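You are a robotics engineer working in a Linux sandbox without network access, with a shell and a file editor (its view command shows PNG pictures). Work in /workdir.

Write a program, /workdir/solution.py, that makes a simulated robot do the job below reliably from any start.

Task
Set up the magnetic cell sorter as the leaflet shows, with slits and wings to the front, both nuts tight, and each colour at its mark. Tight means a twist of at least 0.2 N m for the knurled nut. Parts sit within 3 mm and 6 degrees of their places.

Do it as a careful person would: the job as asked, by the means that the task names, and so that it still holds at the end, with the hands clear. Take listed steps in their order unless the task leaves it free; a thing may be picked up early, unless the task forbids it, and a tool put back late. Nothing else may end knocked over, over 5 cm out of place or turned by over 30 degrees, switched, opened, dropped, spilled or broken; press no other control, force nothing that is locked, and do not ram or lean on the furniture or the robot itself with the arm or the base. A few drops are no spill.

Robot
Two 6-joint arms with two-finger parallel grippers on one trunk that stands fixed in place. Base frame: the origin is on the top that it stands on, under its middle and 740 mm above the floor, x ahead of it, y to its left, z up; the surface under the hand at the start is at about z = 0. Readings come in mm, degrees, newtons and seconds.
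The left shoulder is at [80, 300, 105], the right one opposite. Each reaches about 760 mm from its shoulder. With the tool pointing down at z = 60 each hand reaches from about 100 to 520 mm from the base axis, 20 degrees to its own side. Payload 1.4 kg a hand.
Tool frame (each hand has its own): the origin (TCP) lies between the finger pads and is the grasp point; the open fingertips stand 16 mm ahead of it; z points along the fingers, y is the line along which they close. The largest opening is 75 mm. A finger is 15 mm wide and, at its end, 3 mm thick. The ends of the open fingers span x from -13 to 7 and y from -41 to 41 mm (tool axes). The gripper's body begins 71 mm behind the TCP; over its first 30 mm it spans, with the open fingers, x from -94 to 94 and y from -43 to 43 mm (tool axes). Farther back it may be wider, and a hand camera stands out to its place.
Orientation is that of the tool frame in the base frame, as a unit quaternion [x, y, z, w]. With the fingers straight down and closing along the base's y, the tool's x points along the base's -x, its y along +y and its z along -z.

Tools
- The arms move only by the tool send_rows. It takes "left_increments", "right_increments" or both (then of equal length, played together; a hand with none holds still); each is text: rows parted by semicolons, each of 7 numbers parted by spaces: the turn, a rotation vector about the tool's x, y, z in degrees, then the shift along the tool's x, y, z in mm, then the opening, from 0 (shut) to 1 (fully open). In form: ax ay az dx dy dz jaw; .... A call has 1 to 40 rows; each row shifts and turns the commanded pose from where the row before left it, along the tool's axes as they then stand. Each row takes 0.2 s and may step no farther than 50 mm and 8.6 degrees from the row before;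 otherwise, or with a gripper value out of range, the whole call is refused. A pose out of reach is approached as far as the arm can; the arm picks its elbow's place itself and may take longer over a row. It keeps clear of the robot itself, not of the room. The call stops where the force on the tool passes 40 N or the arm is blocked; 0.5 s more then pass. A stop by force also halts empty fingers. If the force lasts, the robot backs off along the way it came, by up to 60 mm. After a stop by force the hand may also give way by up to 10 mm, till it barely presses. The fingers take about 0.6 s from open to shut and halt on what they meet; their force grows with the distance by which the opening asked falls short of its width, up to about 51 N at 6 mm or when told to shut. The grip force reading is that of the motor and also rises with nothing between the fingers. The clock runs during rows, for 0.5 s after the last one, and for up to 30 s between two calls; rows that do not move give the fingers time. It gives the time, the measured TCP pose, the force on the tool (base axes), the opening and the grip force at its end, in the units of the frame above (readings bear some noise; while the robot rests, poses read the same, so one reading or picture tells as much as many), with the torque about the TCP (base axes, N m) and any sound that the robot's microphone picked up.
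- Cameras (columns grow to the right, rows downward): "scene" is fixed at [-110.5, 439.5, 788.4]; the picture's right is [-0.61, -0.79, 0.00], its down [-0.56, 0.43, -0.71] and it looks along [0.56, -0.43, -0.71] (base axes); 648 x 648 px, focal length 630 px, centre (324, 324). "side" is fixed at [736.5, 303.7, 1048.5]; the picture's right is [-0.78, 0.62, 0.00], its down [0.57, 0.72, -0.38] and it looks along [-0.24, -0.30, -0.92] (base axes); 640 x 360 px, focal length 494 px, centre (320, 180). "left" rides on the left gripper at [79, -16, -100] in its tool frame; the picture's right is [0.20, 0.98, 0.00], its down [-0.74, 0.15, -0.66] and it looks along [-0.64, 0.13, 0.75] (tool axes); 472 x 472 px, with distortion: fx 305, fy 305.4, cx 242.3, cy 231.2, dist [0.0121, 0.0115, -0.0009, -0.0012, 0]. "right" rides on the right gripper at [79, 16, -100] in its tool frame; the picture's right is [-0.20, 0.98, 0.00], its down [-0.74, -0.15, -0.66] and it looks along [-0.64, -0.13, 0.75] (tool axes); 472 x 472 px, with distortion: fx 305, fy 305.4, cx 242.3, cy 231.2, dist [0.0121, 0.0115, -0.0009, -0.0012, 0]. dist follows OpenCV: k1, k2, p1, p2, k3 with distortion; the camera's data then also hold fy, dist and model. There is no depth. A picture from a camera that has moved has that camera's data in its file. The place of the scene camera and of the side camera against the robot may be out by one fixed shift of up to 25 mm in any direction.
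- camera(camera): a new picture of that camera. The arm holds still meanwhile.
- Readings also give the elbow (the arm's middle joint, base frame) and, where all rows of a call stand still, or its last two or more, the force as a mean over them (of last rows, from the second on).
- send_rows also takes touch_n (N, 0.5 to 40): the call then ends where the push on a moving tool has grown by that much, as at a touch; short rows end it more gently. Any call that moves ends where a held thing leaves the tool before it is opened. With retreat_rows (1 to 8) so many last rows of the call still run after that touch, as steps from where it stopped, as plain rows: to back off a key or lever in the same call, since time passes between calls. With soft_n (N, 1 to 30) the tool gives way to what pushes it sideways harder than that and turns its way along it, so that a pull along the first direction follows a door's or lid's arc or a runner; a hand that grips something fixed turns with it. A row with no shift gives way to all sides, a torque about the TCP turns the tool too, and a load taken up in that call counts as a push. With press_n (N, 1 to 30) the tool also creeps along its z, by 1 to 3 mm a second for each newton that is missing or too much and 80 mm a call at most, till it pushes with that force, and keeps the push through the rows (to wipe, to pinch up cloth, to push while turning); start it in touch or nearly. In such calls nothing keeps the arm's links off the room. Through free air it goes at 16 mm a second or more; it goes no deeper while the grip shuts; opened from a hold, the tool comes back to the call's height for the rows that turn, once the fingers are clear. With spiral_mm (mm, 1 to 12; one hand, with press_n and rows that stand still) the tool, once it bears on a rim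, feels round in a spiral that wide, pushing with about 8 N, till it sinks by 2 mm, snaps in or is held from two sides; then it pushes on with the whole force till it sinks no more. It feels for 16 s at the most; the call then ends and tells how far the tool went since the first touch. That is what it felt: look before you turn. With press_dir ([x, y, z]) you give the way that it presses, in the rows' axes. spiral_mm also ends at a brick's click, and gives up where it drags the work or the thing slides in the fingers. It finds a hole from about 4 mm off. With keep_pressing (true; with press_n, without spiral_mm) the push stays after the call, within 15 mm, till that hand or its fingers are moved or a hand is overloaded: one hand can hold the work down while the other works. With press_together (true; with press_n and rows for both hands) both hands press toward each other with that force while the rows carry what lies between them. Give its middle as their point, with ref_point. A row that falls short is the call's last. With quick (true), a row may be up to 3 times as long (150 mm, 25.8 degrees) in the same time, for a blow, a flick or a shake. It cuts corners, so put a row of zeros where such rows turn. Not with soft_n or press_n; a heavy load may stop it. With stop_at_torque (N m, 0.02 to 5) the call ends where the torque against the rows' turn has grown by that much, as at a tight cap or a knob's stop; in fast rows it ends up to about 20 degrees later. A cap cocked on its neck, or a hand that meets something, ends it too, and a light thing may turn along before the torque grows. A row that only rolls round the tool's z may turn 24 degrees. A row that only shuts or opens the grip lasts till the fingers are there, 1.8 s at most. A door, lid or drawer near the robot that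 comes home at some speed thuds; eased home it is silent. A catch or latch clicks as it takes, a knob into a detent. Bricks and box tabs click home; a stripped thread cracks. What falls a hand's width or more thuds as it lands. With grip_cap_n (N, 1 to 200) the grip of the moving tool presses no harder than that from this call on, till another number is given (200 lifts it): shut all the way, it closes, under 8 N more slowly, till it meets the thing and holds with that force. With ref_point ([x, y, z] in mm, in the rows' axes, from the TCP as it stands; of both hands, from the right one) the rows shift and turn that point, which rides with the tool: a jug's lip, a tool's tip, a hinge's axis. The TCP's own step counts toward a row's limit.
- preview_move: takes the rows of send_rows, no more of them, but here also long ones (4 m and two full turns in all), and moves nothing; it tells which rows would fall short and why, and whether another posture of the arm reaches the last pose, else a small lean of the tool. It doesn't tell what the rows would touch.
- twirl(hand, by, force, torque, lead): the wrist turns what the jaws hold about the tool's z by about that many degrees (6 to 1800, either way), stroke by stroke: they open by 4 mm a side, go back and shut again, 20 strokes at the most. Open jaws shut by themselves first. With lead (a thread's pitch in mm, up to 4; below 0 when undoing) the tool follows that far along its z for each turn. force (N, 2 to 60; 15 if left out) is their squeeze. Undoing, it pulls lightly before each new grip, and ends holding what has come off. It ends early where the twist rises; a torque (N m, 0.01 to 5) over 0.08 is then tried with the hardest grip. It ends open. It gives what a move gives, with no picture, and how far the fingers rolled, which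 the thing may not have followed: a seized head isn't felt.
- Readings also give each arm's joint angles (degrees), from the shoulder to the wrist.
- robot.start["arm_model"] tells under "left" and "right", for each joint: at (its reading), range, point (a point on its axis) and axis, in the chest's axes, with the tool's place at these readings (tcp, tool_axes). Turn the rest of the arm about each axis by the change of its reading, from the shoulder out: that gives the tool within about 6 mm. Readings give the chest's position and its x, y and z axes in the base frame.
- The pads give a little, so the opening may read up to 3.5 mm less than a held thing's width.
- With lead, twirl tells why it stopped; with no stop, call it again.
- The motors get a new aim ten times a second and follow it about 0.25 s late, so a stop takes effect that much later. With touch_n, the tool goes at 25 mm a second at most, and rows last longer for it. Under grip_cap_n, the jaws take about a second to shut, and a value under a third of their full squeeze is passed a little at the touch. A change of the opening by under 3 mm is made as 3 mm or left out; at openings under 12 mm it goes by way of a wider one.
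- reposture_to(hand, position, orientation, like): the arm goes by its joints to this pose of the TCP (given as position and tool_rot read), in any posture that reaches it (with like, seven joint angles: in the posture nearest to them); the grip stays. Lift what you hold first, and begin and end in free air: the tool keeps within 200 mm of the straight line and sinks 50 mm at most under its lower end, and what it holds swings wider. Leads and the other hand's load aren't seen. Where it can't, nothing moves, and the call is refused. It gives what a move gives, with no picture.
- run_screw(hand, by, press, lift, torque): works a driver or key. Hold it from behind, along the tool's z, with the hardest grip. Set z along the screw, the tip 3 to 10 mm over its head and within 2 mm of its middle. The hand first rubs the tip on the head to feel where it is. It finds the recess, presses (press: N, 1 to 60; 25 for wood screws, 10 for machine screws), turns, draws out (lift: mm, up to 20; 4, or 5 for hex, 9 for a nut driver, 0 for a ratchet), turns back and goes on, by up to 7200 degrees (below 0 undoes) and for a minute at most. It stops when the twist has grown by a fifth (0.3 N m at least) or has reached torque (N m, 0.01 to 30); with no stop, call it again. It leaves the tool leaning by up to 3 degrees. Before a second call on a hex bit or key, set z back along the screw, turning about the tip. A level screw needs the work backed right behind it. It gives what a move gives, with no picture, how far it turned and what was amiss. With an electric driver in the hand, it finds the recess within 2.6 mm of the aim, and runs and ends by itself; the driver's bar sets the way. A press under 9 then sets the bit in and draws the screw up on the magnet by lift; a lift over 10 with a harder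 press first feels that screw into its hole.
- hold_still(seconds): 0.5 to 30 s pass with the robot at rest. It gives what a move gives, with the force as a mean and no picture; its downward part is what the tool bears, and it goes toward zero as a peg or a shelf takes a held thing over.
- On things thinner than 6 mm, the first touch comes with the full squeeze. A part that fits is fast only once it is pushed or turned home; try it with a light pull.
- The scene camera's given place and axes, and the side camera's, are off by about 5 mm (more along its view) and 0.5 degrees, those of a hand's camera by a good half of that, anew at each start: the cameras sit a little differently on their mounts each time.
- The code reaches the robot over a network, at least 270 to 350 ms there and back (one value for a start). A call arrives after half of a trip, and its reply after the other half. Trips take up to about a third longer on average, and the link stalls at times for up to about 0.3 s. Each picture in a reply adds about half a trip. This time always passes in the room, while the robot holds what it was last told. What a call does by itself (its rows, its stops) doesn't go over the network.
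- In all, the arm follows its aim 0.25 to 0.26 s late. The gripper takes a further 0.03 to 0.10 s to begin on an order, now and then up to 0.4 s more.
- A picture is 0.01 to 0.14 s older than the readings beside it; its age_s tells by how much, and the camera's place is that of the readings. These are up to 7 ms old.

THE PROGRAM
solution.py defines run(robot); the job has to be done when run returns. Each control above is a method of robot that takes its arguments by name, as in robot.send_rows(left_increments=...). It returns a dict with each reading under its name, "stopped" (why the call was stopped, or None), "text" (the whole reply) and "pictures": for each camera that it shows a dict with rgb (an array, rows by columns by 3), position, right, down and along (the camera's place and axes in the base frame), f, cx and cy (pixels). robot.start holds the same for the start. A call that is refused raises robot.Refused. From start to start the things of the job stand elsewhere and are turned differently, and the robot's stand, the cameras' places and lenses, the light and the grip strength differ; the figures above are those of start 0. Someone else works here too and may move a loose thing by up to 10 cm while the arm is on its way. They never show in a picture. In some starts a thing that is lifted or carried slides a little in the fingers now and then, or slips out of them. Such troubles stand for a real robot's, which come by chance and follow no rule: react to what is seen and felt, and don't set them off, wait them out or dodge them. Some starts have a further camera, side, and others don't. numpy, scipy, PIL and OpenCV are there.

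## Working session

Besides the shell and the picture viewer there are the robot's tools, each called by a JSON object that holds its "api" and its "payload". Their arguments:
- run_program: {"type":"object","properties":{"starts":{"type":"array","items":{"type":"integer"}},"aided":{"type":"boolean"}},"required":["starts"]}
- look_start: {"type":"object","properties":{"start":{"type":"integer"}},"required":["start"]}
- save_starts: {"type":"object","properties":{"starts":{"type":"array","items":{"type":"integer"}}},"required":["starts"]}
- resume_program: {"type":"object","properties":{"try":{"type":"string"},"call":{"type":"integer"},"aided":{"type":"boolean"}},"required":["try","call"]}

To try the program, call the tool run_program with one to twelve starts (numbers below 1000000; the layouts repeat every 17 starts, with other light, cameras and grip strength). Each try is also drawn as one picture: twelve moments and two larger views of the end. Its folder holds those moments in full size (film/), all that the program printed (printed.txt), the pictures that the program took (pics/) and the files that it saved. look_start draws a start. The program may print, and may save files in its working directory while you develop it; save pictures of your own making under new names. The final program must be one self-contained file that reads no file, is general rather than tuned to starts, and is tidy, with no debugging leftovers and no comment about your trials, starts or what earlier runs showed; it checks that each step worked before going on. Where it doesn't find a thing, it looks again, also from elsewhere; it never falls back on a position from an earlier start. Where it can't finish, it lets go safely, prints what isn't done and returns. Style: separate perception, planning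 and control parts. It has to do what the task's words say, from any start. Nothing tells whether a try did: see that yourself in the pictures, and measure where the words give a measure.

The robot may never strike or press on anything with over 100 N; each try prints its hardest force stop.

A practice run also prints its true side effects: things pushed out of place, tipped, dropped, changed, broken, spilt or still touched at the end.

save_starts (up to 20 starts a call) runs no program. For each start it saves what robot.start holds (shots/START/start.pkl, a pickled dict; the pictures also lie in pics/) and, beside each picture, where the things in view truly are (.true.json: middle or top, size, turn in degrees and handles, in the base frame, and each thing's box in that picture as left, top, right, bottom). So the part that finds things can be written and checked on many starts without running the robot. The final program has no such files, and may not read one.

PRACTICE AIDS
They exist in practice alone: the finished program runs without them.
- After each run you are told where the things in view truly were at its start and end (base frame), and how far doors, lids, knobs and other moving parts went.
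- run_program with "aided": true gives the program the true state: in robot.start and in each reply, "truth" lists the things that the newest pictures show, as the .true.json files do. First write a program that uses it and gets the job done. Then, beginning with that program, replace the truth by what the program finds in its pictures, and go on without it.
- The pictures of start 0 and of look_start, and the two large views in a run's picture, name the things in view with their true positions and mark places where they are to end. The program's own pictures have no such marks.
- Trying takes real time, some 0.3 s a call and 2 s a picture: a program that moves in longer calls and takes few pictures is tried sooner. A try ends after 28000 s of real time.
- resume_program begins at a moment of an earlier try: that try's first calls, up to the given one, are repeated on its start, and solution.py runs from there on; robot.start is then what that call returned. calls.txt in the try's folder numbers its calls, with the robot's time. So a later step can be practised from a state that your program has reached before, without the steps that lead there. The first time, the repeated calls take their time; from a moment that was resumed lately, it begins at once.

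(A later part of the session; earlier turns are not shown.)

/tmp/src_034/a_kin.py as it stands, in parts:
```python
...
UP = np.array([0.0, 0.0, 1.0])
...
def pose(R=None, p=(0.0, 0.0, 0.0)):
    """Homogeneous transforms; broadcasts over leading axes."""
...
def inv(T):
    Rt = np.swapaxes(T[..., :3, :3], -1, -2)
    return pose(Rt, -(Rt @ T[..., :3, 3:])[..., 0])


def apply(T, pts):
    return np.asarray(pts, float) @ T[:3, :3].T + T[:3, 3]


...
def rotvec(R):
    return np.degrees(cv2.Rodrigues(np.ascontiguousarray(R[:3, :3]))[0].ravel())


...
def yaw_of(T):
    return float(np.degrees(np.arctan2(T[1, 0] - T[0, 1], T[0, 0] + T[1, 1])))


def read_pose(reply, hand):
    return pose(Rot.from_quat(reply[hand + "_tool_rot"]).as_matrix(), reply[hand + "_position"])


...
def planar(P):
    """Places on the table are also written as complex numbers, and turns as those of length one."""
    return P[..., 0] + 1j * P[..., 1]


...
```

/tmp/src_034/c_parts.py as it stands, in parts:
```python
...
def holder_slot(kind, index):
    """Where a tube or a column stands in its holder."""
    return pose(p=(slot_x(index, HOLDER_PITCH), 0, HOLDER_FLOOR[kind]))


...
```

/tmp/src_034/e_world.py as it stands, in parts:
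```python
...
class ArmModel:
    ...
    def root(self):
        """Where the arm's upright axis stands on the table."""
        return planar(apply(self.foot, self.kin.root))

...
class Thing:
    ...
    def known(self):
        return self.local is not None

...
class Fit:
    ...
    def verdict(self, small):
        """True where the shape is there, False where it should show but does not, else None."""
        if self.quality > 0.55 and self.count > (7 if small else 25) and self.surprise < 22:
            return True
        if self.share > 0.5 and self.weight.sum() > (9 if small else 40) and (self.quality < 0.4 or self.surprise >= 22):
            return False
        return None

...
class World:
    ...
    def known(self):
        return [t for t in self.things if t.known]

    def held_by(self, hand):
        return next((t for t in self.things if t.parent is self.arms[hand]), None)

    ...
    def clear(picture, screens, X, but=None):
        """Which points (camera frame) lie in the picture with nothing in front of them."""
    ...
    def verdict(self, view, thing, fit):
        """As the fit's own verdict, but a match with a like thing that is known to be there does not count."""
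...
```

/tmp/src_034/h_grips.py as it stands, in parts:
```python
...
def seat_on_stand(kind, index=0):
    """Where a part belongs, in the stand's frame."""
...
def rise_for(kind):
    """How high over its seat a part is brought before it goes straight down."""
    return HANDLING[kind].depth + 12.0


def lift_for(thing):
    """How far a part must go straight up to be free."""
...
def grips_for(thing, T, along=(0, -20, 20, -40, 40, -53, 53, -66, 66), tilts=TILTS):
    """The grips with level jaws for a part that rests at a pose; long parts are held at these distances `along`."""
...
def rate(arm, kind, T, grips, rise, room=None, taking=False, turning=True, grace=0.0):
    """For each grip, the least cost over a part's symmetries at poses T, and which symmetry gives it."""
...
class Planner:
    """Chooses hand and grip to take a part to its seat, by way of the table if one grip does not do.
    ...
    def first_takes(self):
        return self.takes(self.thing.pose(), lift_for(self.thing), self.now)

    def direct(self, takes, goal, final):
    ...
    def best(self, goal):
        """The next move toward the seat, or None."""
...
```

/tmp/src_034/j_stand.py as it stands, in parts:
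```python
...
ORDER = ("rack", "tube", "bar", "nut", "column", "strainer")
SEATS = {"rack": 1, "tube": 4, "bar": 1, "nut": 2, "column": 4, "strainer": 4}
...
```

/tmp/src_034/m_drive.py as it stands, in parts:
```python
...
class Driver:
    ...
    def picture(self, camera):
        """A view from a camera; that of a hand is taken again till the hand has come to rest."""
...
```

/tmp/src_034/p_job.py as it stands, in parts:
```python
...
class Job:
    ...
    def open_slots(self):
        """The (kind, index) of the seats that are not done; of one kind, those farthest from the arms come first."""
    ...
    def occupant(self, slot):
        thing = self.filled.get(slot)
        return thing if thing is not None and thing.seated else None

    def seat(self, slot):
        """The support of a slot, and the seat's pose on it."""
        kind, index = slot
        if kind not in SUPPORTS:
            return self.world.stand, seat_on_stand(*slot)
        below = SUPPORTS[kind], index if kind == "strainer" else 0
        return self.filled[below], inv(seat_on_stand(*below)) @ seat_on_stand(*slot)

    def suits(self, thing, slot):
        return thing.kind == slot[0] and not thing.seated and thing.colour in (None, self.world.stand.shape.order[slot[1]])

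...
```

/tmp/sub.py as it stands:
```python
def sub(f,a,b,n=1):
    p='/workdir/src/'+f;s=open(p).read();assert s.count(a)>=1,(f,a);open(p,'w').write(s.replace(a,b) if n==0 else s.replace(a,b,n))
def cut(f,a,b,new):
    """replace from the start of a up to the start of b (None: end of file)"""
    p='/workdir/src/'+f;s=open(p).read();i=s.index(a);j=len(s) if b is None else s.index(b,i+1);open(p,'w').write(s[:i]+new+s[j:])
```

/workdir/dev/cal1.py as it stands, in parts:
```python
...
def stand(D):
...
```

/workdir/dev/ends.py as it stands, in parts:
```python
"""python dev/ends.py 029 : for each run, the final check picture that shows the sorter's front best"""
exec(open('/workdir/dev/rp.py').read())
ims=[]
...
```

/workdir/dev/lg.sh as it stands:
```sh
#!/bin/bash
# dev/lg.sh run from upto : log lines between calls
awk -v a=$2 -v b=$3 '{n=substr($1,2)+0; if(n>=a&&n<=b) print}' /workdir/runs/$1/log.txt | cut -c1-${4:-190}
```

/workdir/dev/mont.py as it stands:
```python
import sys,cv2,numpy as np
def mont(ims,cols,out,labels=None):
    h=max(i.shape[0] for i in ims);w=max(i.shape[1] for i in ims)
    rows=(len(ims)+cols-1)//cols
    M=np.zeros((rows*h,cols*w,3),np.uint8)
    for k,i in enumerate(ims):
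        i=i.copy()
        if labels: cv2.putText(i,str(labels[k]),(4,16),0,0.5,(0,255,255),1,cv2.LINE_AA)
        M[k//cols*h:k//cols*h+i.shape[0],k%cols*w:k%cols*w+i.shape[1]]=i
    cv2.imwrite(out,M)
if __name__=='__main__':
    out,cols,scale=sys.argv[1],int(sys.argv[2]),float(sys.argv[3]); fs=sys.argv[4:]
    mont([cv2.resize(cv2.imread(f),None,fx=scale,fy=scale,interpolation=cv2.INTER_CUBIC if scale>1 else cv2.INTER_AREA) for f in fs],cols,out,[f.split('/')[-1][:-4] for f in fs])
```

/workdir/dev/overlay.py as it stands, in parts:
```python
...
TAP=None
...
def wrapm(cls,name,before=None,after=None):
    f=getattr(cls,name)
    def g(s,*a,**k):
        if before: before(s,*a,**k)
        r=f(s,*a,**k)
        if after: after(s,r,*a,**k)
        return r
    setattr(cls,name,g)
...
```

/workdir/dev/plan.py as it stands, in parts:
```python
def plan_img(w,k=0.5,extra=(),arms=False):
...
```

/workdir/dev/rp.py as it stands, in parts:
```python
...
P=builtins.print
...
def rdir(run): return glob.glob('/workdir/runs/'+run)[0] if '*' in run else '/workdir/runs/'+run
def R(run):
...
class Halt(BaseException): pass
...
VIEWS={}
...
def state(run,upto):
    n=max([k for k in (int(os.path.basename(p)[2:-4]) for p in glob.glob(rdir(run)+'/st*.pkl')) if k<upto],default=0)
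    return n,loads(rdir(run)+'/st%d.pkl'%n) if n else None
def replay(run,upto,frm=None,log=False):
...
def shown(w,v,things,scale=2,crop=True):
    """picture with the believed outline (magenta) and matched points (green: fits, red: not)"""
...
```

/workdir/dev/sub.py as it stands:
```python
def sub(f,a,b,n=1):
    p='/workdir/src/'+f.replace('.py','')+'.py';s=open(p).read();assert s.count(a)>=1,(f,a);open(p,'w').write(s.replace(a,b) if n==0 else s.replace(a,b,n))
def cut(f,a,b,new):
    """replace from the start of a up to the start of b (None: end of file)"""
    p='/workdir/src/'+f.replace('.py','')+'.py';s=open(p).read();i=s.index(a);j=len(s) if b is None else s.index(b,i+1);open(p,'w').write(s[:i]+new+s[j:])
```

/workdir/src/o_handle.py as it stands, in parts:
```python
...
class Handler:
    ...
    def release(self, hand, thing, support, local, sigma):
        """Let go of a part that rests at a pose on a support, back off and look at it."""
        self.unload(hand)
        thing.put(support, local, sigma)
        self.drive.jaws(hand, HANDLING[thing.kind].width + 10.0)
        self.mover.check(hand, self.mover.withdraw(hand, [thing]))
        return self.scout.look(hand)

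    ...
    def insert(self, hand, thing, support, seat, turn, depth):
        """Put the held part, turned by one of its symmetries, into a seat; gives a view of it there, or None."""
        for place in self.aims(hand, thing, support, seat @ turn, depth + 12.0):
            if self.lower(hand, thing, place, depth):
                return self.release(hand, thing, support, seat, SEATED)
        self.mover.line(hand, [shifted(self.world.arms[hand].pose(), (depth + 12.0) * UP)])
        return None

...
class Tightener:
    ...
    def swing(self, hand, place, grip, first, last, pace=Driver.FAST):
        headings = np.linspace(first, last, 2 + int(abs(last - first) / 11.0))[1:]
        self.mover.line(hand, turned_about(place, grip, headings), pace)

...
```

```bash
cd /workdir && cat > /tmp/a9.py <<'E'
os_=__import__('os');os_.environ['SRC']='/tmp/src_034'
exec(open('dev/rp.py').read())
job=replay('034_start95',528,515);w=job.world
ims=[]
nut=[t for t in w.things if t.kind=='nut' and t.held][0]
v=VIEWS[527];ims.append(cv2.resize(v.picture.rgb.clip(0,255).astype(np.uint8)[...,::-1],(620,620)))
ims.append(cv2.resize(shown(w,v,[nut,w.stand,w.bar],2,False),(620,620)))
P(nut.local.round(2),'sig',np.sqrt(np.diag(w.belief.P)[nut.block]) if hasattr(nut,'block') else '')
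P(w.stand.pose()[:3,3],yaw_of(w.stand.pose()),v.verdict.get(w.bar),v.verdict.get(w.stand))
L=R('034_start95')
ims.append(cv2.resize(cv2.imread(L[541][2]['file']),(620,620)))
cv2.imwrite('/tmp/p.png',np.hstack(ims))
E
OMP_NUM_THREADS=1 python /tmp/a9.py
```

```text
[[-0.64 -0.17 -0.74  9.98]
 [-0.26  0.96  0.    0.46]
 [ 0.72  0.2  -0.67 15.94]
 [ 0.    0.    0.    1.  ]] sig [0.81 0.21 0.2  0.34 0.55 0.4 ]
[418.03 195.52   0.07] 162.55274578071501 True None
```

View /tmp/p.png

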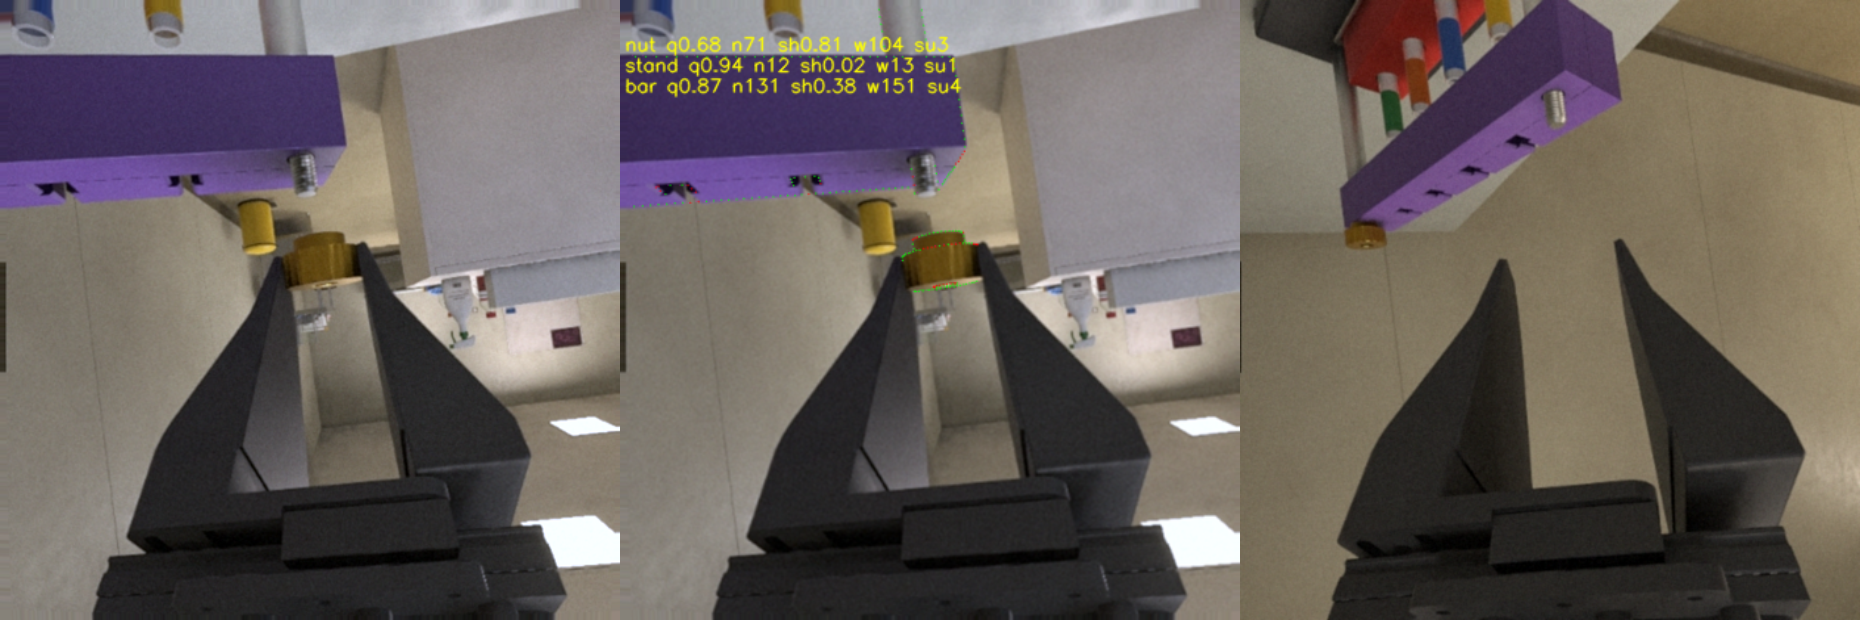

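```bash
cd /workdir && grep -n "POST_TOP\|NUT_START\|POST_SHOULDER" src/c_parts.py | head; grep -n "def nut_shape" -A10 src/c_parts.py; cat > /tmp/a10.py <<'E'
import os;os.environ['SRC']='/tmp/src_034'
exec(open('dev/rp.py').read())
run='034_start95'
rec={}
def after_send(s,r,hand,*a,**k):
    w=s.world;t=w.held_by(hand);arm=w.arms[hand]
    if t is not None and t.kind=='nut' and TAP.n>526:
        rec[TAP.n]=(arm.q.copy(),arm.side.copy(),arm.load,t.local.copy())
        M=inv(w.stand.pose())@t.pose();P(TAP.n,'nut on stand',M[:3,3].round(1),'axis',M[:2,2].round(3))
wrapm(Driver,'send',after=after_send)
job=replay(run,528,515);w=job.world;S0=w.stand.pose()
for upto in (538,542,544):
    job=replay(run,upto,515) if upto==538 else None
    if upto==538: saved=dict(rec);continue
    import io,contextlib
    with contextlib.redirect_stdout(io.StringIO()): job=replay(run,upto,515)
    w=job.world;arm=w.arms['right']
    for k in (534,535,536):
        q,side,load,local=saved[k];arm.q,arm.side,arm.load=q,side,load
        M=inv(w.stand.pose())@arm.pose()@local;P('after',upto,'call',k,M[:3,3].round(1))
    P('stand',w.stand.pose()[:3,3],S0[:3,3])
E
OMP_NUM_THREADS=1 python /tmp/a10.py 2>&1 | tail -22
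```

```text
12:POST_X, POST_Y, POST_SHOULDER, POST_TOP = 98.0, 10.4, 112.0, 154.0
14:COLUMN_NECK, STRAINER_NECK, TUBE_SEAT, NUT_START = 45.0, 11.3, 5.5, 148.7
34:        s.drum(x, POST_Y, BASE_TOP, POST_SHOULDER, 6.9, "any", 0.5, top=0.6, foot=0)
35:        s.drum(x, POST_Y, POST_SHOULDER, POST_TOP, 3.9, "any", 0.5, top=0, foot=0)
59:def nut_shape():
60-    s = Shape()
61-    s.drum(0, 0, 5.0, NUT_TOP, 12.7, "brass")
62-    s.drum(0, 0, 0, 5.0, 8.5, "brass", 0.4, top=0)
63-    s.ring(0, 0, NUT_TOP, 4.0, "dark")
64-    return s
65-
66-
67-def tube_shape(colour):
68-    s = Shape()
69-    s.drum(0, 0, 41.6, 69.3, 5.9, colour, top=0)
528 nut on stand [100.2   7.6 154.4] axis [0. 0.]
528 nut on stand [100.2   7.6 154.4] axis [0. 0.]
529 nut on stand [ 98.1   9.6 156.7] axis [ 0.01 -0.01]
530 nut on stand [ 98.1   9.2 155.5] axis [ 0.01 -0.01]
531 nut on stand [ 98.1   9.2 157.1] axis [ 0.01 -0.  ]
532 nut on stand [ 98.2  10.9 155.8] axis [ 0.01 -0.01]
533 nut on stand [ 97.9  10.5 155.5] axis [ 0.02 -0.01]
534 nut on stand [ 98.   10.2 156. ] axis [ 0.01 -0.01]
535 nut on stand [ 99.3   8.4 153.1] axis [0.01 0.01]
536 nut on stand [ 99.1  15.  150.5] axis [-0.01 -0.01]
537 nut on stand [ 98.4  16.1 152.6] axis [-0.   -0.01]
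after 542 call 534 [ 97.6   9.6 157. ]
after 542 call 535 [ 99.    7.8 154.1]
after 542 call 536 [ 98.9  14.6 151.4]
stand [418.06 195.48   0.07] [418.03 195.52   0.07]
after 544 call 534 [ 97.5   9.5 157.2]
after 544 call 535 [ 98.9   7.7 154.2]
after 544 call 536 [ 98.9  14.6 151.2]
stand [418.06 195.46   0.07] [418.03 195.52   0.07]
```

```bash
cd /workdir && cat > /tmp/a11.py <<'E'
import os,re;os.environ['SRC']='/tmp/src_034'
exec(open('dev/rp.py').read())
rec=[];mode=[None]
def after_send(s,r,hand,*a,**k):
    w=s.world;t=w.held_by(hand);arm=w.arms[hand]
    if t is not None and t.kind=='nut' and mode[0]:
        M=inv(w.stand.pose())@t.pose();p=M[:3,3];rec.append((TAP.n,mode[0],abs(p[0])-98,p[1]-10.4,p[2],arm.q[2]))
wrapm(Driver,'send',after=after_send)
def setm(m): mode[0]=m
wrapm(Driver,'settle',before=lambda s,*a,**k:setm('settle'),after=lambda s,r,*a,**k:setm('low'))
wrapm(Tightener,'swing',before=lambda s,h,p,g,a,b,*k:setm('swing%d'%(a-b)))
wrapm(Handler,'unload',before=lambda s,h:setm('relax'))
def stop(s,*a): raise Halt()
wrapm(Handler,'unload',after=stop)
for run in sys.argv[1:]:
    lines=open(rdir(run)+'/log.txt').read().split('\n');sts=sorted(int(os.path.basename(p)[2:-4]) for p in glob.glob(rdir(run)+'/st*.pkl'))
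    for i,l in enumerate(lines):
        if 'Taking the nut' in l:
            k=int(l[1:].split()[0]);n=min(s for s in sts if s>k);rec.clear();mode[0]=None
            replay(run,n+70,n)
            last=max([j for j,r in enumerate(rec) if r[1]=='settle'],default=0)
            P(run[-2:] if run[-3]=='t' else run[-3:],n,' | '.join('%s %.1f %.1f'%(r[1],np.hypot(r[2],r[3]),r[4]) for r in rec[last:]),'q3 %.0f'%rec[-1][5] if rec else '',flush=True)
E
export OMP_NUM_THREADS=1; cd /workdir; (python /tmp/a11.py $(cd runs; ls -d 034_*) > /tmp/o1.txt 2>&1 & python /tmp/a11.py $(cd runs; ls -d 031_*) > /tmp/o2.txt 2>&1; wait); cat /tmp/o1.txt /tmp/o2.txt | cut -c1-170
```

```text
102 253 settle 0.2 157.0 | low 0.2 148.9 | swing128 0.8 148.4 | relax 1.1 149.0 q3 68
102 441 settle 0.1 157.1 | low 1.9 152.6 | swing48 2.2 147.0 | relax 2.0 148.7 q3 49
103 327 settle 0.4 157.0 | low 0.4 152.8 | swing96 0.5 147.7 | relax 0.3 149.8 q3 49
103 505 settle 0.5 156.5 | low 0.6 152.7 | swing136 1.7 148.2 | relax 1.7 148.9 q3 94
104 426 settle 0.5 157.6 | low 1.6 149.1 | swing104 1.2 148.2 | relax 1.0 148.7 q3 61
104 434 settle 0.5 157.6 | low 1.6 149.1 | swing104 1.2 148.2 | relax 1.0 148.7 q3 61
104 633 settle 0.5 156.7 | low 0.9 149.1 | swing120 0.9 148.6 | relax 1.0 148.8 q3 105
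106 495 settle 0.2 155.9 | low 1.3 151.9 | swing96 0.3 147.2 | relax 0.2 148.1 q3 63
106 717 settle 0.4 157.2 | low 1.0 149.1 | swing116 1.5 148.3 | relax 1.7 148.5 q3 103
108 257 settle 0.7 157.8 | low 1.7 153.8 | swing128 1.0 148.9 | relax 1.0 149.5 q3 66
108 533 settle 0.4 157.8 | low 1.0 148.9 | swing116 0.7 148.5 | relax 0.8 148.7 q3 106
92 352 settle 0.6 158.3 | low 2.3 153.8 | swing80 1.0 148.7 | relax 0.9 149.6 q3 45
92 622 settle 0.6 155.9 | low 2.4 152.8 | swing72 0.3 147.6 | relax 0.8 148.8 q3 48
93 431 settle 0.7 155.8 | low 0.8 151.7 | swing120 2.0 147.7 | relax 2.1 148.6 q3 47
93 638 settle 0.4 156.6 | low 2.6 153.9 | swing63 2.0 148.6 | relax 1.4 149.5 q3 42
94 263 settle 0.3 158.0 | low 1.0 148.9 | swing63 1.4 147.0 | relax 1.1 148.1 q3 46
94 449 settle 0.4 156.5 | low 0.5 153.9 | swing128 1.8 148.0 | relax 1.2 148.8 q3 72
95 354 settle 0.4 157.9 | low 0.7 149.6 | swing88 0.8 148.1 | relax 0.2 149.6 q3 50
95 525 settle 0.2 156.0 | low 2.4 153.1 | swing56 4.7 150.5 | relax 5.7 152.6 q3 49
96 388 settle 0.3 159.0 | low 0.5 152.9 | swing104 1.6 148.4 | relax 1.8 149.7 q3 53
96 553 low 0.5 156.4 | low 0.9 152.2 | swing128 0.8 148.4 | relax 0.8 149.1 q3 69
97 565 low 0.5 156.6 | low 0.3 153.6 | swing128 3.7 148.4 | relax 3.9 149.0 q3 59
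97 730 settle 0.1 156.6 | low 0.8 149.6 | swing128 0.5 148.1 | relax 0.5 148.9 q3 67
98 253 settle 0.2 156.8 | low 1.1 154.5 | swing112 1.7 148.8 | relax 1.5 149.9 q3 67
98 418 settle 0.0 156.8 | low 0.9 149.8 | swing120 1.7 149.2 | relax 1.6 149.7 q3 103
80 431 settle 0.3 157.3 | low 1.5 153.4 | swing120 1.4 148.0 | relax 0.9 148.7 q3 61
80 441 settle 0.3 157.3 | low 1.5 153.4 | swing120 1.4 148.0 | relax 0.9 148.7 q3 61
80 640 settle 0.1 155.8 | low 0.9 148.6 | swing136 0.5 148.4 | relax 0.8 148.9 q3 77
81 1039 settle 0.3 156.0 | low 0.7 148.7 | swing112 1.2 147.8 | relax 1.0 148.4 q3 67
81 1217 settle 0.4 156.7 | low 1.1 148.4 | swing112 0.5 147.7 | relax 0.6 147.9 q3 103
82 358 settle 0.1 158.5 | low 0.5 151.4 | swing88 0.6 148.0 | relax 0.6 148.9 q3 50
82 532 settle 0.5 156.6 | low 0.6 151.5 | swing128 0.1 148.3 | relax 0.1 148.6 q3 99
83 317 settle 0.5 158.1 | low 0.2 149.2 | swing120 1.1 148.4 | relax 1.2 149.5 q3 67
83 476 settle 0.1 156.6 | low 0.4 149.2 | swing120 1.0 148.6 | relax 1.2 148.8 q3 106
84 368 settle 0.7 154.4 | low 0.7 152.8 | swing72 1.7 148.4 | relax 1.7 148.6 q3 49
84 598 settle 0.4 157.9 | low 0.3 152.2 | swing136 2.8 148.2 | relax 2.7 148.7 q3 90
85 251 settle 0.2 155.9 | low 0.8 148.1 | swing128 0.5 147.4 | relax 0.3 147.9 q3 65
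85 466 settle 0.2 155.8 | low 1.3 149.5 | swing128 1.2 148.9 | relax 1.4 149.5 q3 77
86 344 settle 0.3 154.6 | low 1.8 150.0 | swing112 1.8 148.1 | relax 1.4 149.2 q3 42
86 537 settle 0.6 156.8 | low 1.1 151.8 | swing56 1.7 147.8 | relax 1.7 148.3 q3 99
87 462 low 0.3 157.6 | low 1.4 150.2 | swing104 1.7 148.5 | relax 1.7 149.3 q3 58
87 631 settle 0.3 156.9 | low 0.7 148.9 | swing120 0.8 148.2 | relax 0.8 148.6 q3 104
88 385 settle 0.4 156.3 | low 1.8 154.6 | swing92 2.1 154.0 | swing-92 2.8 149.2 | swing92 3.5 149.0 | relax 4.0 149.2 q3 73
88 608 settle 0.4 156.3 | low 0.5 149.9 | swing72 0.8 149.6 | relax 0.5 149.7 q3 110
89 593 low 0.2 156.8 | low 0.3 150.6 | swing96 4.0 150.2 | relax 4.1 151.1 q3 57
89 828 settle 0.4 157.1 | low 0.1 152.6 | swing128 1.4 148.6 | relax 1.3 148.9 q3 100
90 421 settle 0.5 156.7 | low 0.9 152.1 | swing128 1.8 147.4 | relax 2.1 148.7 q3 58
90 594 settle 0.5 156.0 | low 0.5 153.4 | swing64 2.6 149.2 | relax 2.4 149.9 q3 44
91 376 settle 0.5 158.1 | low 0.7 150.8 | swing120 0.5 148.2 | relax 0.3 148.8 q3 71
91 643 settle 0.5 156.6 | low 0.2 148.2 | swing104 0.9 148.1 | relax 1.4 148.3 q3 108
```

```bash
cd /workdir && cat > /tmp/e4.py <<'E'
import sys; sys.path.insert(0,'dev')
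from sub import sub,cut
sub('o_handle','''            for ends in ((first, last), (last, first), (first, last)):
                self.swing(hand, top - UP, grip, *ends, 30.0)
                if ends[1] == last and nut.pose()[2, 3] < top[2] + 2.1:
                    return self.handler.release(hand, nut, world.stand, seat, (0.2, 0.2, 1.0, 0.5, 0.5, 0.1))
''','''            for ends, allowed in (((first, last), 1.3), ((last, first), -np.inf), ((first, last), 2.1)):
                self.swing(hand, top - UP, grip, *ends, 30.0)
                off = nut.pose()[:3, 3] - apply(world.stand.pose(), seat[:3, 3])
                if off[2] + 0.5 * max(np.hypot(*off[:2]) - 2.0, 0.0) < allowed:
                    return self.handler.release(hand, nut, world.stand, seat, (0.2, 0.2, 1.0, 0.5, 0.5, 0.1))
''')
E
python /tmp/e4.py; dev/lg.sh 034_start97 268 400 150 | grep -v unsettled | head -50; echo; dev/lg.sh 034_start97 930 1010 150 | grep -v unsettled | head -30
```

```text
[271 517s]   look left seen 11 missed [] | yellow tube True  stand True  (31.9 -0.2 51.5)
[278 526s]   lower False (-1.0 -2.1 29.5 -0.4 0.2 -0.2) F (3 -1 4) q (33 22 84 50 62 -49)
[281 529s]   look left seen 11 missed [] | yellow tube True  stand True  (31.9 -0.2 51.6)
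[283 532s]   look right seen 9 missed [] | yellow tube True  stand True  (31.7 -0.1 51.7)
[290 545s]   lower True (-0.7 -0.6 8.6 -0.1 0.1 -0.0) F (1 0 2) q (33 23 88 46 63 -49)
[294 549s]   look left seen 13 missed [] | yellow tube True  stand True 
[294 549s] >> Taking the blue tube.
[294 549s]  grasp left blue tube (255 203 42) tilt 25 grip (1 -2 63) q (18 -17 132 56 66 -67)
[296 553s]   look left seen 17 missed [] | blue tube True  stand True 
[299 559s]   shut 10.6
[303 565s]   look left seen 9 missed [] | blue tube True  stand True  (25.4 -0.1 57.0)
[307 571s]   lower False (-1.1 1.9 28.6 0.3 -0.0 -0.0) F (4 -2 3) q (34 22 84 49 86 -8)
[309 573s]   look left seen 9 missed [] | blue tube True  stand True  (25.5 -0.2 57.0)
[311 577s]   look right seen 6 missed [] | blue tube True  stand True  (25.5 -0.1 56.9)
[318 588s]   lower False (-1.5 3.2 30.0 0.6 0.2 0.2) F (2 -2 1) q (34 22 83 49 86 -8)
[320 590s]   look left seen 9 missed [] | blue tube True  stand True  (25.5 -0.2 57.0)
[324 596s]   lower False (-1.2 2.4 29.0 0.2 0.0 0.0) F (2 -2 1) q (34 22 84 49 86 -8)
[327 599s]   look left seen 9 missed [] | blue tube True  stand True  (25.4 -0.2 57.0)
[337 611s]   lower False (-1.4 2.0 30.1 0.4 0.1 -0.3) F (4 -3 2) q (34 22 83 49 86 -8)
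[339 613s]   look left seen 9 missed [] | blue tube True  stand True  (25.6 -0.2 56.9)
[344 620s]   lower False (-1.3 2.8 29.5 0.4 0.2 0.0) F (3 -2 4) q (34 22 84 49 86 -8)
[346 622s]   look left seen 10 missed [] | blue tube True  stand True  (25.5 -0.2 56.8)
[356 634s]   lower False (-0.8 2.1 29.5 0.4 0.2 0.2) F (4 -3 2) q (34 22 84 49 86 -8)
[357 636s] >> Trouble: the blue tube does not go into its seat.
[358 638s] >> Putting the blue tube back.
[360 642s]   look left seen 16 missed [] | blue tube True  stand True  (25.4 -0.4 57.0)
[367 651s]   lower False (-1.2 0.3 23.9 0.0 0.1 0.0) F (2 -1 5) q (19 -18 127 62 66 -67)
[369 653s]   look left seen 16 missed [] | blue tube True  stand True  (25.5 -0.6 57.3)
[374 660s]   lower False (-1.0 -0.1 23.7 0.1 0.7 0.3) F (0 1 3) q (19 -19 128 62 67 -67)
[376 662s]   look left seen 17 missed [] | blue tube True  stand True  (25.4 -0.8 57.4)
[381 670s]   lower True (-0.0 -0.2 -0.1 -0.0 0.0 0.0) F (-0 1 2) q (19 -17 132 57 67 -67)
[385 675s]   look left seen 17 missed [] | blue tube True  stand True 
[385 675s] >> Taking the blue tube.
[385 675s]  grasp right blue tube (255 204 42) tilt 30 grip (1 2 62) q (70 43 61 46 93 7)
[388 685s]   look right seen 5 missed [] | blue tube True  stand True 
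[390 690s]   shut 10.9
[394 696s]   look right seen 6 missed ['orange tube'] | blue tube True  stand True  (25.5 -0.0 50.8)

[933 1685s]   look left seen 6 missed [] | column True  stand None  (44.1 -0.4 58.0)
[942 1699s]   lower True (-0.2 0.5 -0.3 0.2 0.1 0.1) F (5 -5 3) q (39 11 89 43 109 23)
[946 1704s]   look left seen 8 missed [] | column True  stand True 
[946 1704s] >> Taking the column.
[946 1704s]  grasp left column (180 25 52) tilt 35 grip (-1 -3 72) q (58 -6 124 41 61 -49)
[949 1708s]   look left seen 5 missed [] | column True  stand None 
[953 1716s]   shut 15.8
[957 1723s]   look left seen 5 missed [] | column True  stand None  (40.1 -0.2 61.0)
[964 1735s]   lower True (-0.4 0.4 -0.8 0.1 0.1 0.0) F (4 -1 2) q (20 14 84 49 75 -21)
[968 1740s]   look left seen 8 missed [] | column True  stand None 
[968 1740s] >> Trouble: no column can be brought to its seat.
[971 1744s]   look scene seen 19 missed [] | column None  stand True 
[972 1744s]   look side seen 16 missed [] | column True  stand True 
[974 1747s]   look left seen 13 missed [] | column True  stand True 
[977 1752s]   look left seen 6 missed [] | column True  stand True 
[977 1752s]  locate column True (464 122 96) yaw -117 up 1.00 
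[977 1752s] >> Trouble: no column can be brought to its seat.
[980 1756s]   look scene seen 17 missed [] | column None  stand True 
[981 1756s]   look side seen 14 missed [] | column True  stand True 
[983 1759s]   look left seen 6 missed [] | column True  stand True 
[985 1764s]   look left seen 14 missed [] | column True  stand True 
[985 1764s]  locate column True (464 122 96) yaw -117 up 1.00 
[985 1764s] >> Trouble: no column can be brought to its seat.
[988 1768s]   look scene seen 17 missed [] | column None  stand True 
[989 1768s]   look side seen 16 missed [] | column True  stand True 
[991 1771s]   look left seen 14 missed [] | column True  stand True 
[993 1776s]   look left seen 6 missed [] | column True  stand True 
[993 1776s]  locate column True (464 122 95) yaw -118 up 1.00 
[993 1776s] >> Taking the column.
[993 1776s]  grasp left column (136 29 52) tilt 30 grip (1 -2 72) q (75 -14 130 34 88 -1)
```

```bash
cd /workdir && cat > /tmp/a12.py <<'E'
exec(open('dev/rp.py').read())
n,job=state('034_start97',970);w=job.world;P(n,job.open_slots()[:2],job.put_off)
slot=job.open_slots()[0];sup,seat=job.seat(slot);goal=sup.pose()@seat
part=[t for t in w.known() if job.suits(t,slot)][0];P(part.pose()[:3,3],yaw_of(part.pose()),goal[:3,3],yaw_of(goal))
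for g in (0,1,2,3,4):
    p=Planner(w,part,grace=g)
    P('grace',g,{h:(len(v[0].cost),v[0].cost.min().round(1)) for h,v in p.first_takes.items()},(lambda m:m and (round(m.cost,1),m.hand,m.final))(p.best(goal)), 'direct',(lambda m:m and round(m.cost,1))(p.direct(p.first_takes,goal,True)))
p=Planner(w,part);gr=grips_for(part,part.pose())
for h,arm in w.arms.items():
    a=rate(arm,'column',part.pose(),gr,lift_for(part),None,True)[0];b=rate(arm,'column',part.pose(),gr,lift_for(part),p.now,True)[0]
    c=rate(arm,'column',goal,gr,rise_for('column'),None)[0];d=rate(arm,'column',goal,gr,rise_for('column'),p.later)[0]
    P(h,'take free',np.isfinite(a).sum(),'take room',np.isfinite(b).sum(),'put free',np.isfinite(c).sum(),'put room',np.isfinite(d).sum(),'both',np.isfinite(b+d).sum())
    hd=np.angle(planar(gr.poses[:,:3,1]),deg=True).round()
    P('  take headings',np.unique(hd[np.isfinite(b)]),'put',np.unique(hd[np.isfinite(d)]),'putfree',np.unique(hd[np.isfinite(c)]))
    for i in range(4):
        S=w.column_holder.pose()@holder_slot('column',i)
        e=rate(arm,'column',S,gr,rise_for('column'),p.now,True)[0];f=rate(arm,'column',S,gr,rise_for('column'),p.later)[0]
        P('  slot',i,S[:2,3].round(),'take',np.unique(hd[np.isfinite(e)]),'put',np.unique(hd[np.isfinite(f)]))
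cv2.imwrite('/tmp/p.png',plan_img(w))
E
OMP_NUM_THREADS=1 python /tmp/a12.py; grep "grasp.* column\|Laying the col" runs/034_start97/log.txt runs/031_start80/log.txt | cut -c1-130
```

```text
968 [('column', 1), ('strainer', 3)] Counter()
[135.59  23.97   5.05] 175.2170338740002 [444.81  86.12  95.97] -117.28082687955546
grace 0 {'left': (38, np.float64(0.8)), 'right': (36, np.float64(0.9))} None direct None
grace 1 {'left': (39, np.float64(0.8)), 'right': (38, np.float64(0.8))} None direct None
grace 2 {'left': (39, np.float64(0.7)), 'right': (39, np.float64(0.7))} None direct None
grace 3 {'left': (42, np.float64(0.7)), 'right': (41, np.float64(0.7))} (np.float64(9.4), 'left', True) direct 9.4
grace 4 {'left': (43, np.float64(0.7)), 'right': (42, np.float64(0.7))} (np.float64(6.6), 'left', True) direct 6.6
left take free 68 take room 38 put free 22 put room 0 both 0
  take headings [-162. -126.  -90.  -54.   90.  126.  162.] put [] putfree [-162. -126.   54.  126.  162.]
  slot 0 [267.  13.] take [-162. -126.  -90.  -54.  -18.   90.  126.  162.] put [-162. -126.  -90.  -54.  -18.   90.  126.  162.]
  slot 1 [223.  17.] take [-162. -126.  -90.  -54.  -18.   90.  126.  162.] put [-162. -126.  -90.  -54.  -18.   90.  126.  162.]
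  slot 2 [180.  20.] take [-162. -126.  -90.  -54.  -18.   90.  126.  162.] put [-162. -126.  -90.  -54.  -18.   90.  126.  162.]
  slot 3 [136.  24.] take [-162. -126.  -90.  -54.   90.  126.  162.] put [-162. -126.  -90.  -54.   90.  126.  162.]
right take free 68 take room 36 put free 4 put room 0 both 0
  take headings [-126.  -90.  -18.   18.   54.   90.] put [] putfree [-126.  -90.]
  slot 0 [267.  13.] take [-126.  -90.  -54.  -18.   18.   54.   90.] put [-126.  -90.  -54.  -18.   18.   54.   90.]
  slot 1 [223.  17.] take [-126.  -90.  -54.  -18.   18.   54.   90.] put [-126.  -90.  -54.  -18.   18.   54.   90.]
  slot 2 [180.  20.] take [-126.  -90.  -54.  -18.   18.   54.   90.] put [-126.  -90.  -54.  -18.   18.   54.   90.]
  slot 3 [136.  24.] take [-126.  -90.  -18.   18.   54.   90.] put [-126.  -90.  -18.   18.   54.   90.]
runs/034_start97/log.txt:[898 1627s]  grasp right column (224 22 52) tilt 35 grip (3 -0 72) q (74 13 103 57 123 76)
runs/034_start97/log.txt:[923 1664s]  grasp left column (268 18 52) tilt 40 grip (1 -3 72) q (49 -5 126 22 72 -22)
runs/034_start97/log.txt:[946 1704s]  grasp left column (180 25 52) tilt 35 grip (-1 -3 72) q (58 -6 124 41 61 -49)
runs/034_start97/log.txt:[993 1776s]  grasp left column (136 29 52) tilt 30 grip (1 -2 72) q (75 -14 130 34 88 -1)
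runs/031_start80/log.txt:[789 1644s]  grasp left column (214 22 52) tilt 40 grip (1 -3 72) q (55 -12 132 21 76 -16)
runs/031_start80/log.txt:[815 1688s]  grasp left column (258 20 52) tilt 44 grip (3 -2 72) q (59 -9 132 14 102 14)
runs/031_start80/log.txt:[835 1722s]  grasp left column (170 26 52) tilt 35 grip (-1 -3 72) q (57 -7 124 41 61 -49)
runs/031_start80/log.txt:[857 1760s]  grasp left column (126 30 52) tilt 40 grip (-1 -3 72) q (63 -16 134 33 60 -41)
```

```bash
cd /workdir && cat > /tmp/e5.py <<'E'
import sys; sys.path.insert(0,'dev')
from sub import sub,cut
sub('p_job','''        """The (kind, index) of the seats that are not done; of one kind, those farthest from the arms come first."""
        def distance(slot):
            place = planar(apply(self.world.stand.pose(), seat_on_stand(*slot)[:3, 3]))
            return min(abs(place - arm.root()) for arm in self.world.arms.values())

        slots = [(kind, i) for kind in ORDER for i in range(SEATS[kind])]
        slots = [s for s in slots if not self.occupant(s) or (s[0] == "nut" and self.occupant(s) not in self.tight)]
        return sorted(slots, key=lambda s: (ORDER.index(s[0]), self.put_off[s], -distance(s) if self.world.stand.known else 0))
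''','''        """The (kind, index) of the seats that are not done; a row is filled without gaps, the farthest seat first."""
        def rank(slot):
            (kind, index), stand = slot, self.world.stand
            place = planar(apply(stand.pose(), seat_on_stand(*slot)[:3, 3])) if stand.known else 0.0
            alone = not any(self.occupant((kind, index + step)) for step in (-1, 0, 1))
            distance = min(abs(place - arm.root()) for arm in self.world.arms.values())
            return ORDER.index(kind), self.put_off[slot], alone, -distance

        slots = [(kind, i) for kind in ORDER for i in range(SEATS[kind])]
        slots = [s for s in slots if not self.occupant(s) or (s[0] == "nut" and self.occupant(s) not in self.tight)]
        return sorted(slots, key=rank)
''')
E
python /tmp/e5.py; dev/lg.sh 034_start92 100 132 150 | grep -v "look "; echo; dev/lg.sh 034_start95 126 148 170 | grep -v "look "; echo; for s in 92 93 94 95 96 97 102 103 104 106 108; do grep -A12 " tow " runs/034_start$s/log.txt | grep -E " tow |locate stand|STOP" | sed 's/.*j) //; s/.*locate stand True/   =>/; s/up 1.00//' | tr '\n' ' ' | cut -c1-420; echo; done
```

```text
[107 217s] >> Moving the stand.
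[107 217s]  tow left (98+10.4j) (524 -19) -174 -> (571 72) 126
[107 217s]  grasp left stand (524 -19 77) tilt 28 grip (98 10 98) q (46 35 64 56 104 29)
[113 232s]   shut 13.6
[118 243s] STOP out of reach
[119 244s] >> Trouble: out of reach.
[129 261s]  locate stand True (605 74 0) yaw 117 up 1.00 
[129 261s] >> Drawing the nut nearer.
[129 261s]  rake right nut tip tilt 59 (732 -62) 0 -> (654 -78) 0

[128 261s]  locate stand True (612 92 0) yaw 152 up 1.00 
[128 261s] >> Moving the stand.
[128 261s]  tow right (98+10.4j) (612 92) 152 -> (409 176) 151
[128 261s]  grasp right stand (612 92 77) tilt 50 grip (98 10 72) q (49 55 49 33 116 25)
[135 281s]   unsettled (0.9 1.2 5.9 -0.0 -0.3 -0.2)
[138 285s]   unsettled (1.9 2.6 7.1 0.2 -0.2 -1.2)
[138 285s] >> Trouble: the hand has met something on its way to the grip.
[147 301s]  locate stand True (614 95 0) yaw 152 up 1.00 
[147 301s] >> Moving the stand.
[147 301s]  tow left (98+10.4j) (614 95) 152 -> (410 178) 152
[147 301s]  grasp left stand (614 95 77) tilt 42 grip (98 10 85) q (12 31 80 41 58 -44)

(524 -19) -174 -> (571 72) 126 [118 243s] STOP out of reach    => (605 74 0) yaw 117   (604 74) 117 -> (431 188) 142    => (413 168 0) yaw 124   

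(474 -5) 22 -> (478 14) 10    => (473 8 0) yaw 17   (473 8) 17 -> (515 -13) 40    => (503 -17 0) yaw 31   (503 -17) 31 -> (441 101) 93    => (433 94 0) yaw 85   (433 94) 85 -> (502 81) 128    => (503 83 0) yaw 121   (503 83) 121 -> (411 147) 136    => (435 160 0) yaw 150   

(361 102) 90 -> (406 57) 118    => (410 65 0) yaw 116   (410 65) 116 -> (405 7) 144    => (400 6 0) yaw 147   

(707 104) 111 -> (608 100) 156    => (612 92 0) yaw 152   (612 92) 152 -> (409 176) 151    => (614 95 0) yaw 152   (614 95) 152 -> (410 178) 152    => (417 196 0) yaw 163   

(478 -23) -180 -> (487 25) -149    => (482 28 0) yaw -155   (482 28) -155 -> (502 75) -132    => (497 65 0) yaw -135   (497 65) -135 -> (453 50) -121    => (454 49 0) yaw -119   

(562 164) 137 -> (598 165) 155    => (603 163 0) yaw 148   (603 163) 148 -> (513 58) -152    => (524 48 0) yaw -159   (524 48) -159 -> (437 52) -131    => (444 54 0) yaw -124   (444 54) -124 -> (458 41) -137    => (468 46 0) yaw -136   (468 46) -136 -> (434 49) -119    => (437 68 0) yaw -117   

(433 128) -72 -> (399 51) -103    => (391 59 0) yaw -100   

(436 -134) -109 -> (410 -123) -128    => (405 -123 0) yaw -125   

(504 -32) -178 -> (549 14) -151    => (542 10 0) yaw -155   (542 10) -155 -> (544 -48) -125    => (553 -43 0) yaw -128   (553 -43) -128 -> (508 -75) -120    => (512 -76 0) yaw -115   (512 -76) -115 -> (436 -213) -125    => (465 -225 0) yaw -109   (464 -225) -109 -> (429 -213) -134    => (424 -216 0) yaw -131   (424 -216) -131 -> (378 -214) -154    => (394 -198 0) yaw -149   (394 -198) -149 -> (385 -228) -167    => (3

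(485 -194) 104 -> (480 -230) 98    => (480 -207 0) yaw 98   (480 -207) 98 -> (477 -240) 106    => (470 -225 0) yaw 107   (470 -225) 107 -> (430 -231) 132    => (430 -229 -0) yaw 127   (430 -229) 127 -> (399 -301) 176    => (397 -313 -0) yaw 177   

(433 -159) -101 -> (355 -232) -133 [45 106s] STOP stopped in row 3 (left hand): the arm was blocked; the commanded pose is now the measured one    => (371 -227 0) yaw -136   (371 -227) -136 -> (383 -263) -161    => (384 -267 0) yaw -160   
```

```bash
cd /workdir && cat > /tmp/a13.py <<'E'
import os,re
exec(open('dev/rp.py').read())
rows=[]
for run in sorted(glob.glob('runs/034_*'))+sorted(glob.glob('runs/031_*')):
    run=run[5:];L=R(run);lines=open(rdir(run)+'/log.txt').read().split('\n')
    for i,l in enumerate(lines):
        if ' tow ' in l:
            hand=l.split()[3];post=complex(l.split()[4]);m=np.array(re.findall(r'-?\d+',l.split('j)')[1]),float)
            j=next((j for j in range(i,i+16) if 'locate stand' in lines[j]),None);sh=next((x for x in lines[i:j] if 'shut' in x),None) if j else None
            if not sh: continue
            k=int(sh[1:].split()[0]);e=np.array(re.findall(r'-?\d+',lines[j].split('True')[1])[:4],float);n=k
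            while L[n+1][0]=='send_rows' and L[n+1][2][hand+'_gripper_width']<16: n+=1
            T0,T1=read_pose(L[k][2],hand),read_pose(L[n][2],hand);w=lambda a:(a+180)%360-180
            dy=rotvec(T1[:3,:3]@T0[:3,:3].T)[2]
            pp=lambda x,y,a:x+1j*y+post*np.exp(1j*np.radians(a))
            perr=pp(e[0],e[1],e[3])-pp(*m[3:6]);d=pp(*m[3:6])-pp(*m[:3]);perr=perr/d*abs(d)
            rows.append((run[:3]=='034',abs(d),w(m[5]-m[2]),dy,w(e[3]-m[2]),perr.real,perr.imag))
A=np.array(rows,float)
for new in (1,0):
    B=A[A[:,0]==new];P('new' if new else 'old','n',len(B),'rms yaw err %.1f'%np.sqrt(((B[:,4]-B[:,2])**2).mean()),'post err along %.1f +- %.1f across %.1f'%(B[:,5].mean(),B[:,5].std(),np.sqrt((B[:,6]**2).mean())))
    c=np.linalg.lstsq(B[:,[2,3]],B[:,4],rcond=None)[0];P('  actual = %.2f planned + %.2f tool; resid %.1f'%(*c,(B[:,4]-B[:,[2,3]]@c).std()))
for r in A[A[:,0]==1]:
    if abs(r[4]-r[2])>6: P('len %.0f planned %.0f tool %.0f actual %.0f post err %.0f %.0f'%tuple(r[1:]))
E
OMP_NUM_THREADS=1 python /tmp/a13.py
```

```text
new n 34 rms yaw err 6.9 post err along -3.9 +- 9.9 across 9.6
  actual = 1.04 planned + -0.11 tool; resid 6.5
old n 37 rms yaw err 7.6 post err along -4.6 +- 16.0 across 9.2
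  actual = 0.80 planned + 0.11 tool; resid 6.8
len 160 planned -10 tool -9 actual 6 post err -5 4
len 200 planned -60 tool -51 actual -69 post err 28 -38
len 219 planned 25 tool 25 actual 7 post err -1 -4
len 39 planned -12 tool -13 actual -5 post err -18 3
len 81 planned 23 tool 25 actual 14 post err -21 -7
len 221 planned 62 tool 62 actual 54 post err -8 0
len 140 planned 43 tool 43 actual 36 post err -10 -4
len 120 planned 15 tool 12 actual 29 post err -14 3
len 220 planned 0 tool 0 actual 11 post err -2 -1
len 61 planned 18 tool 16 actual 11 post err -6 -10
len 220 planned 60 tool 58 actual 53 post err -2 4
len 119 planned 28 tool 31 actual 35 post err 6 -9
```

```bash
cd /workdir && wc -l src/*.py && cat dev/build.sh && cat dev/dryall.sh && diff -rq src /tmp/src_034
```

```text
   221 src/a_kin.py
   166 src/b_shape.py
   166 src/c_parts.py
   114 src/d_picture.py
   556 src/e_world.py
   404 src/f_find.py
   187 src/g_room.py
   272 src/h_grips.py
   131 src/i_rake.py
   280 src/j_stand.py
    62 src/k_vantage.py
   191 src/m_drive.py
   185 src/n_move.py
   350 src/o_handle.py
   302 src/p_job.py
  3587 total
#!/bin/bash
cd /workdir; cat src/[a-z]_*.py > solution.py; [ "$1" = final ] || cat dev/overlay.py >> solution.py; python -c "import ast;ast.parse(open('solution.py').read())" && echo built
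#!/bin/bash
# dry-run layouts on two cores; short report
cd /workdir; export OMP_NUM_THREADS=1
printf "%s\n" "$@" | xargs -P 2 -I{} sh -c 'timeout 280 python -u dev/dry.py {} > /tmp/dry{}.txt 2>&1'
for s in "$@"; do echo "--- $s"; grep -v "^    [lr]\|^Taking\|^Tightening" /tmp/dry$s.txt | uniq -c | sed 's/^ *1 //' | head -30; done
Files src/o_handle.py and /tmp/src_034/o_handle.py differ
Files src/p_job.py and /tmp/src_034/p_job.py differ
```

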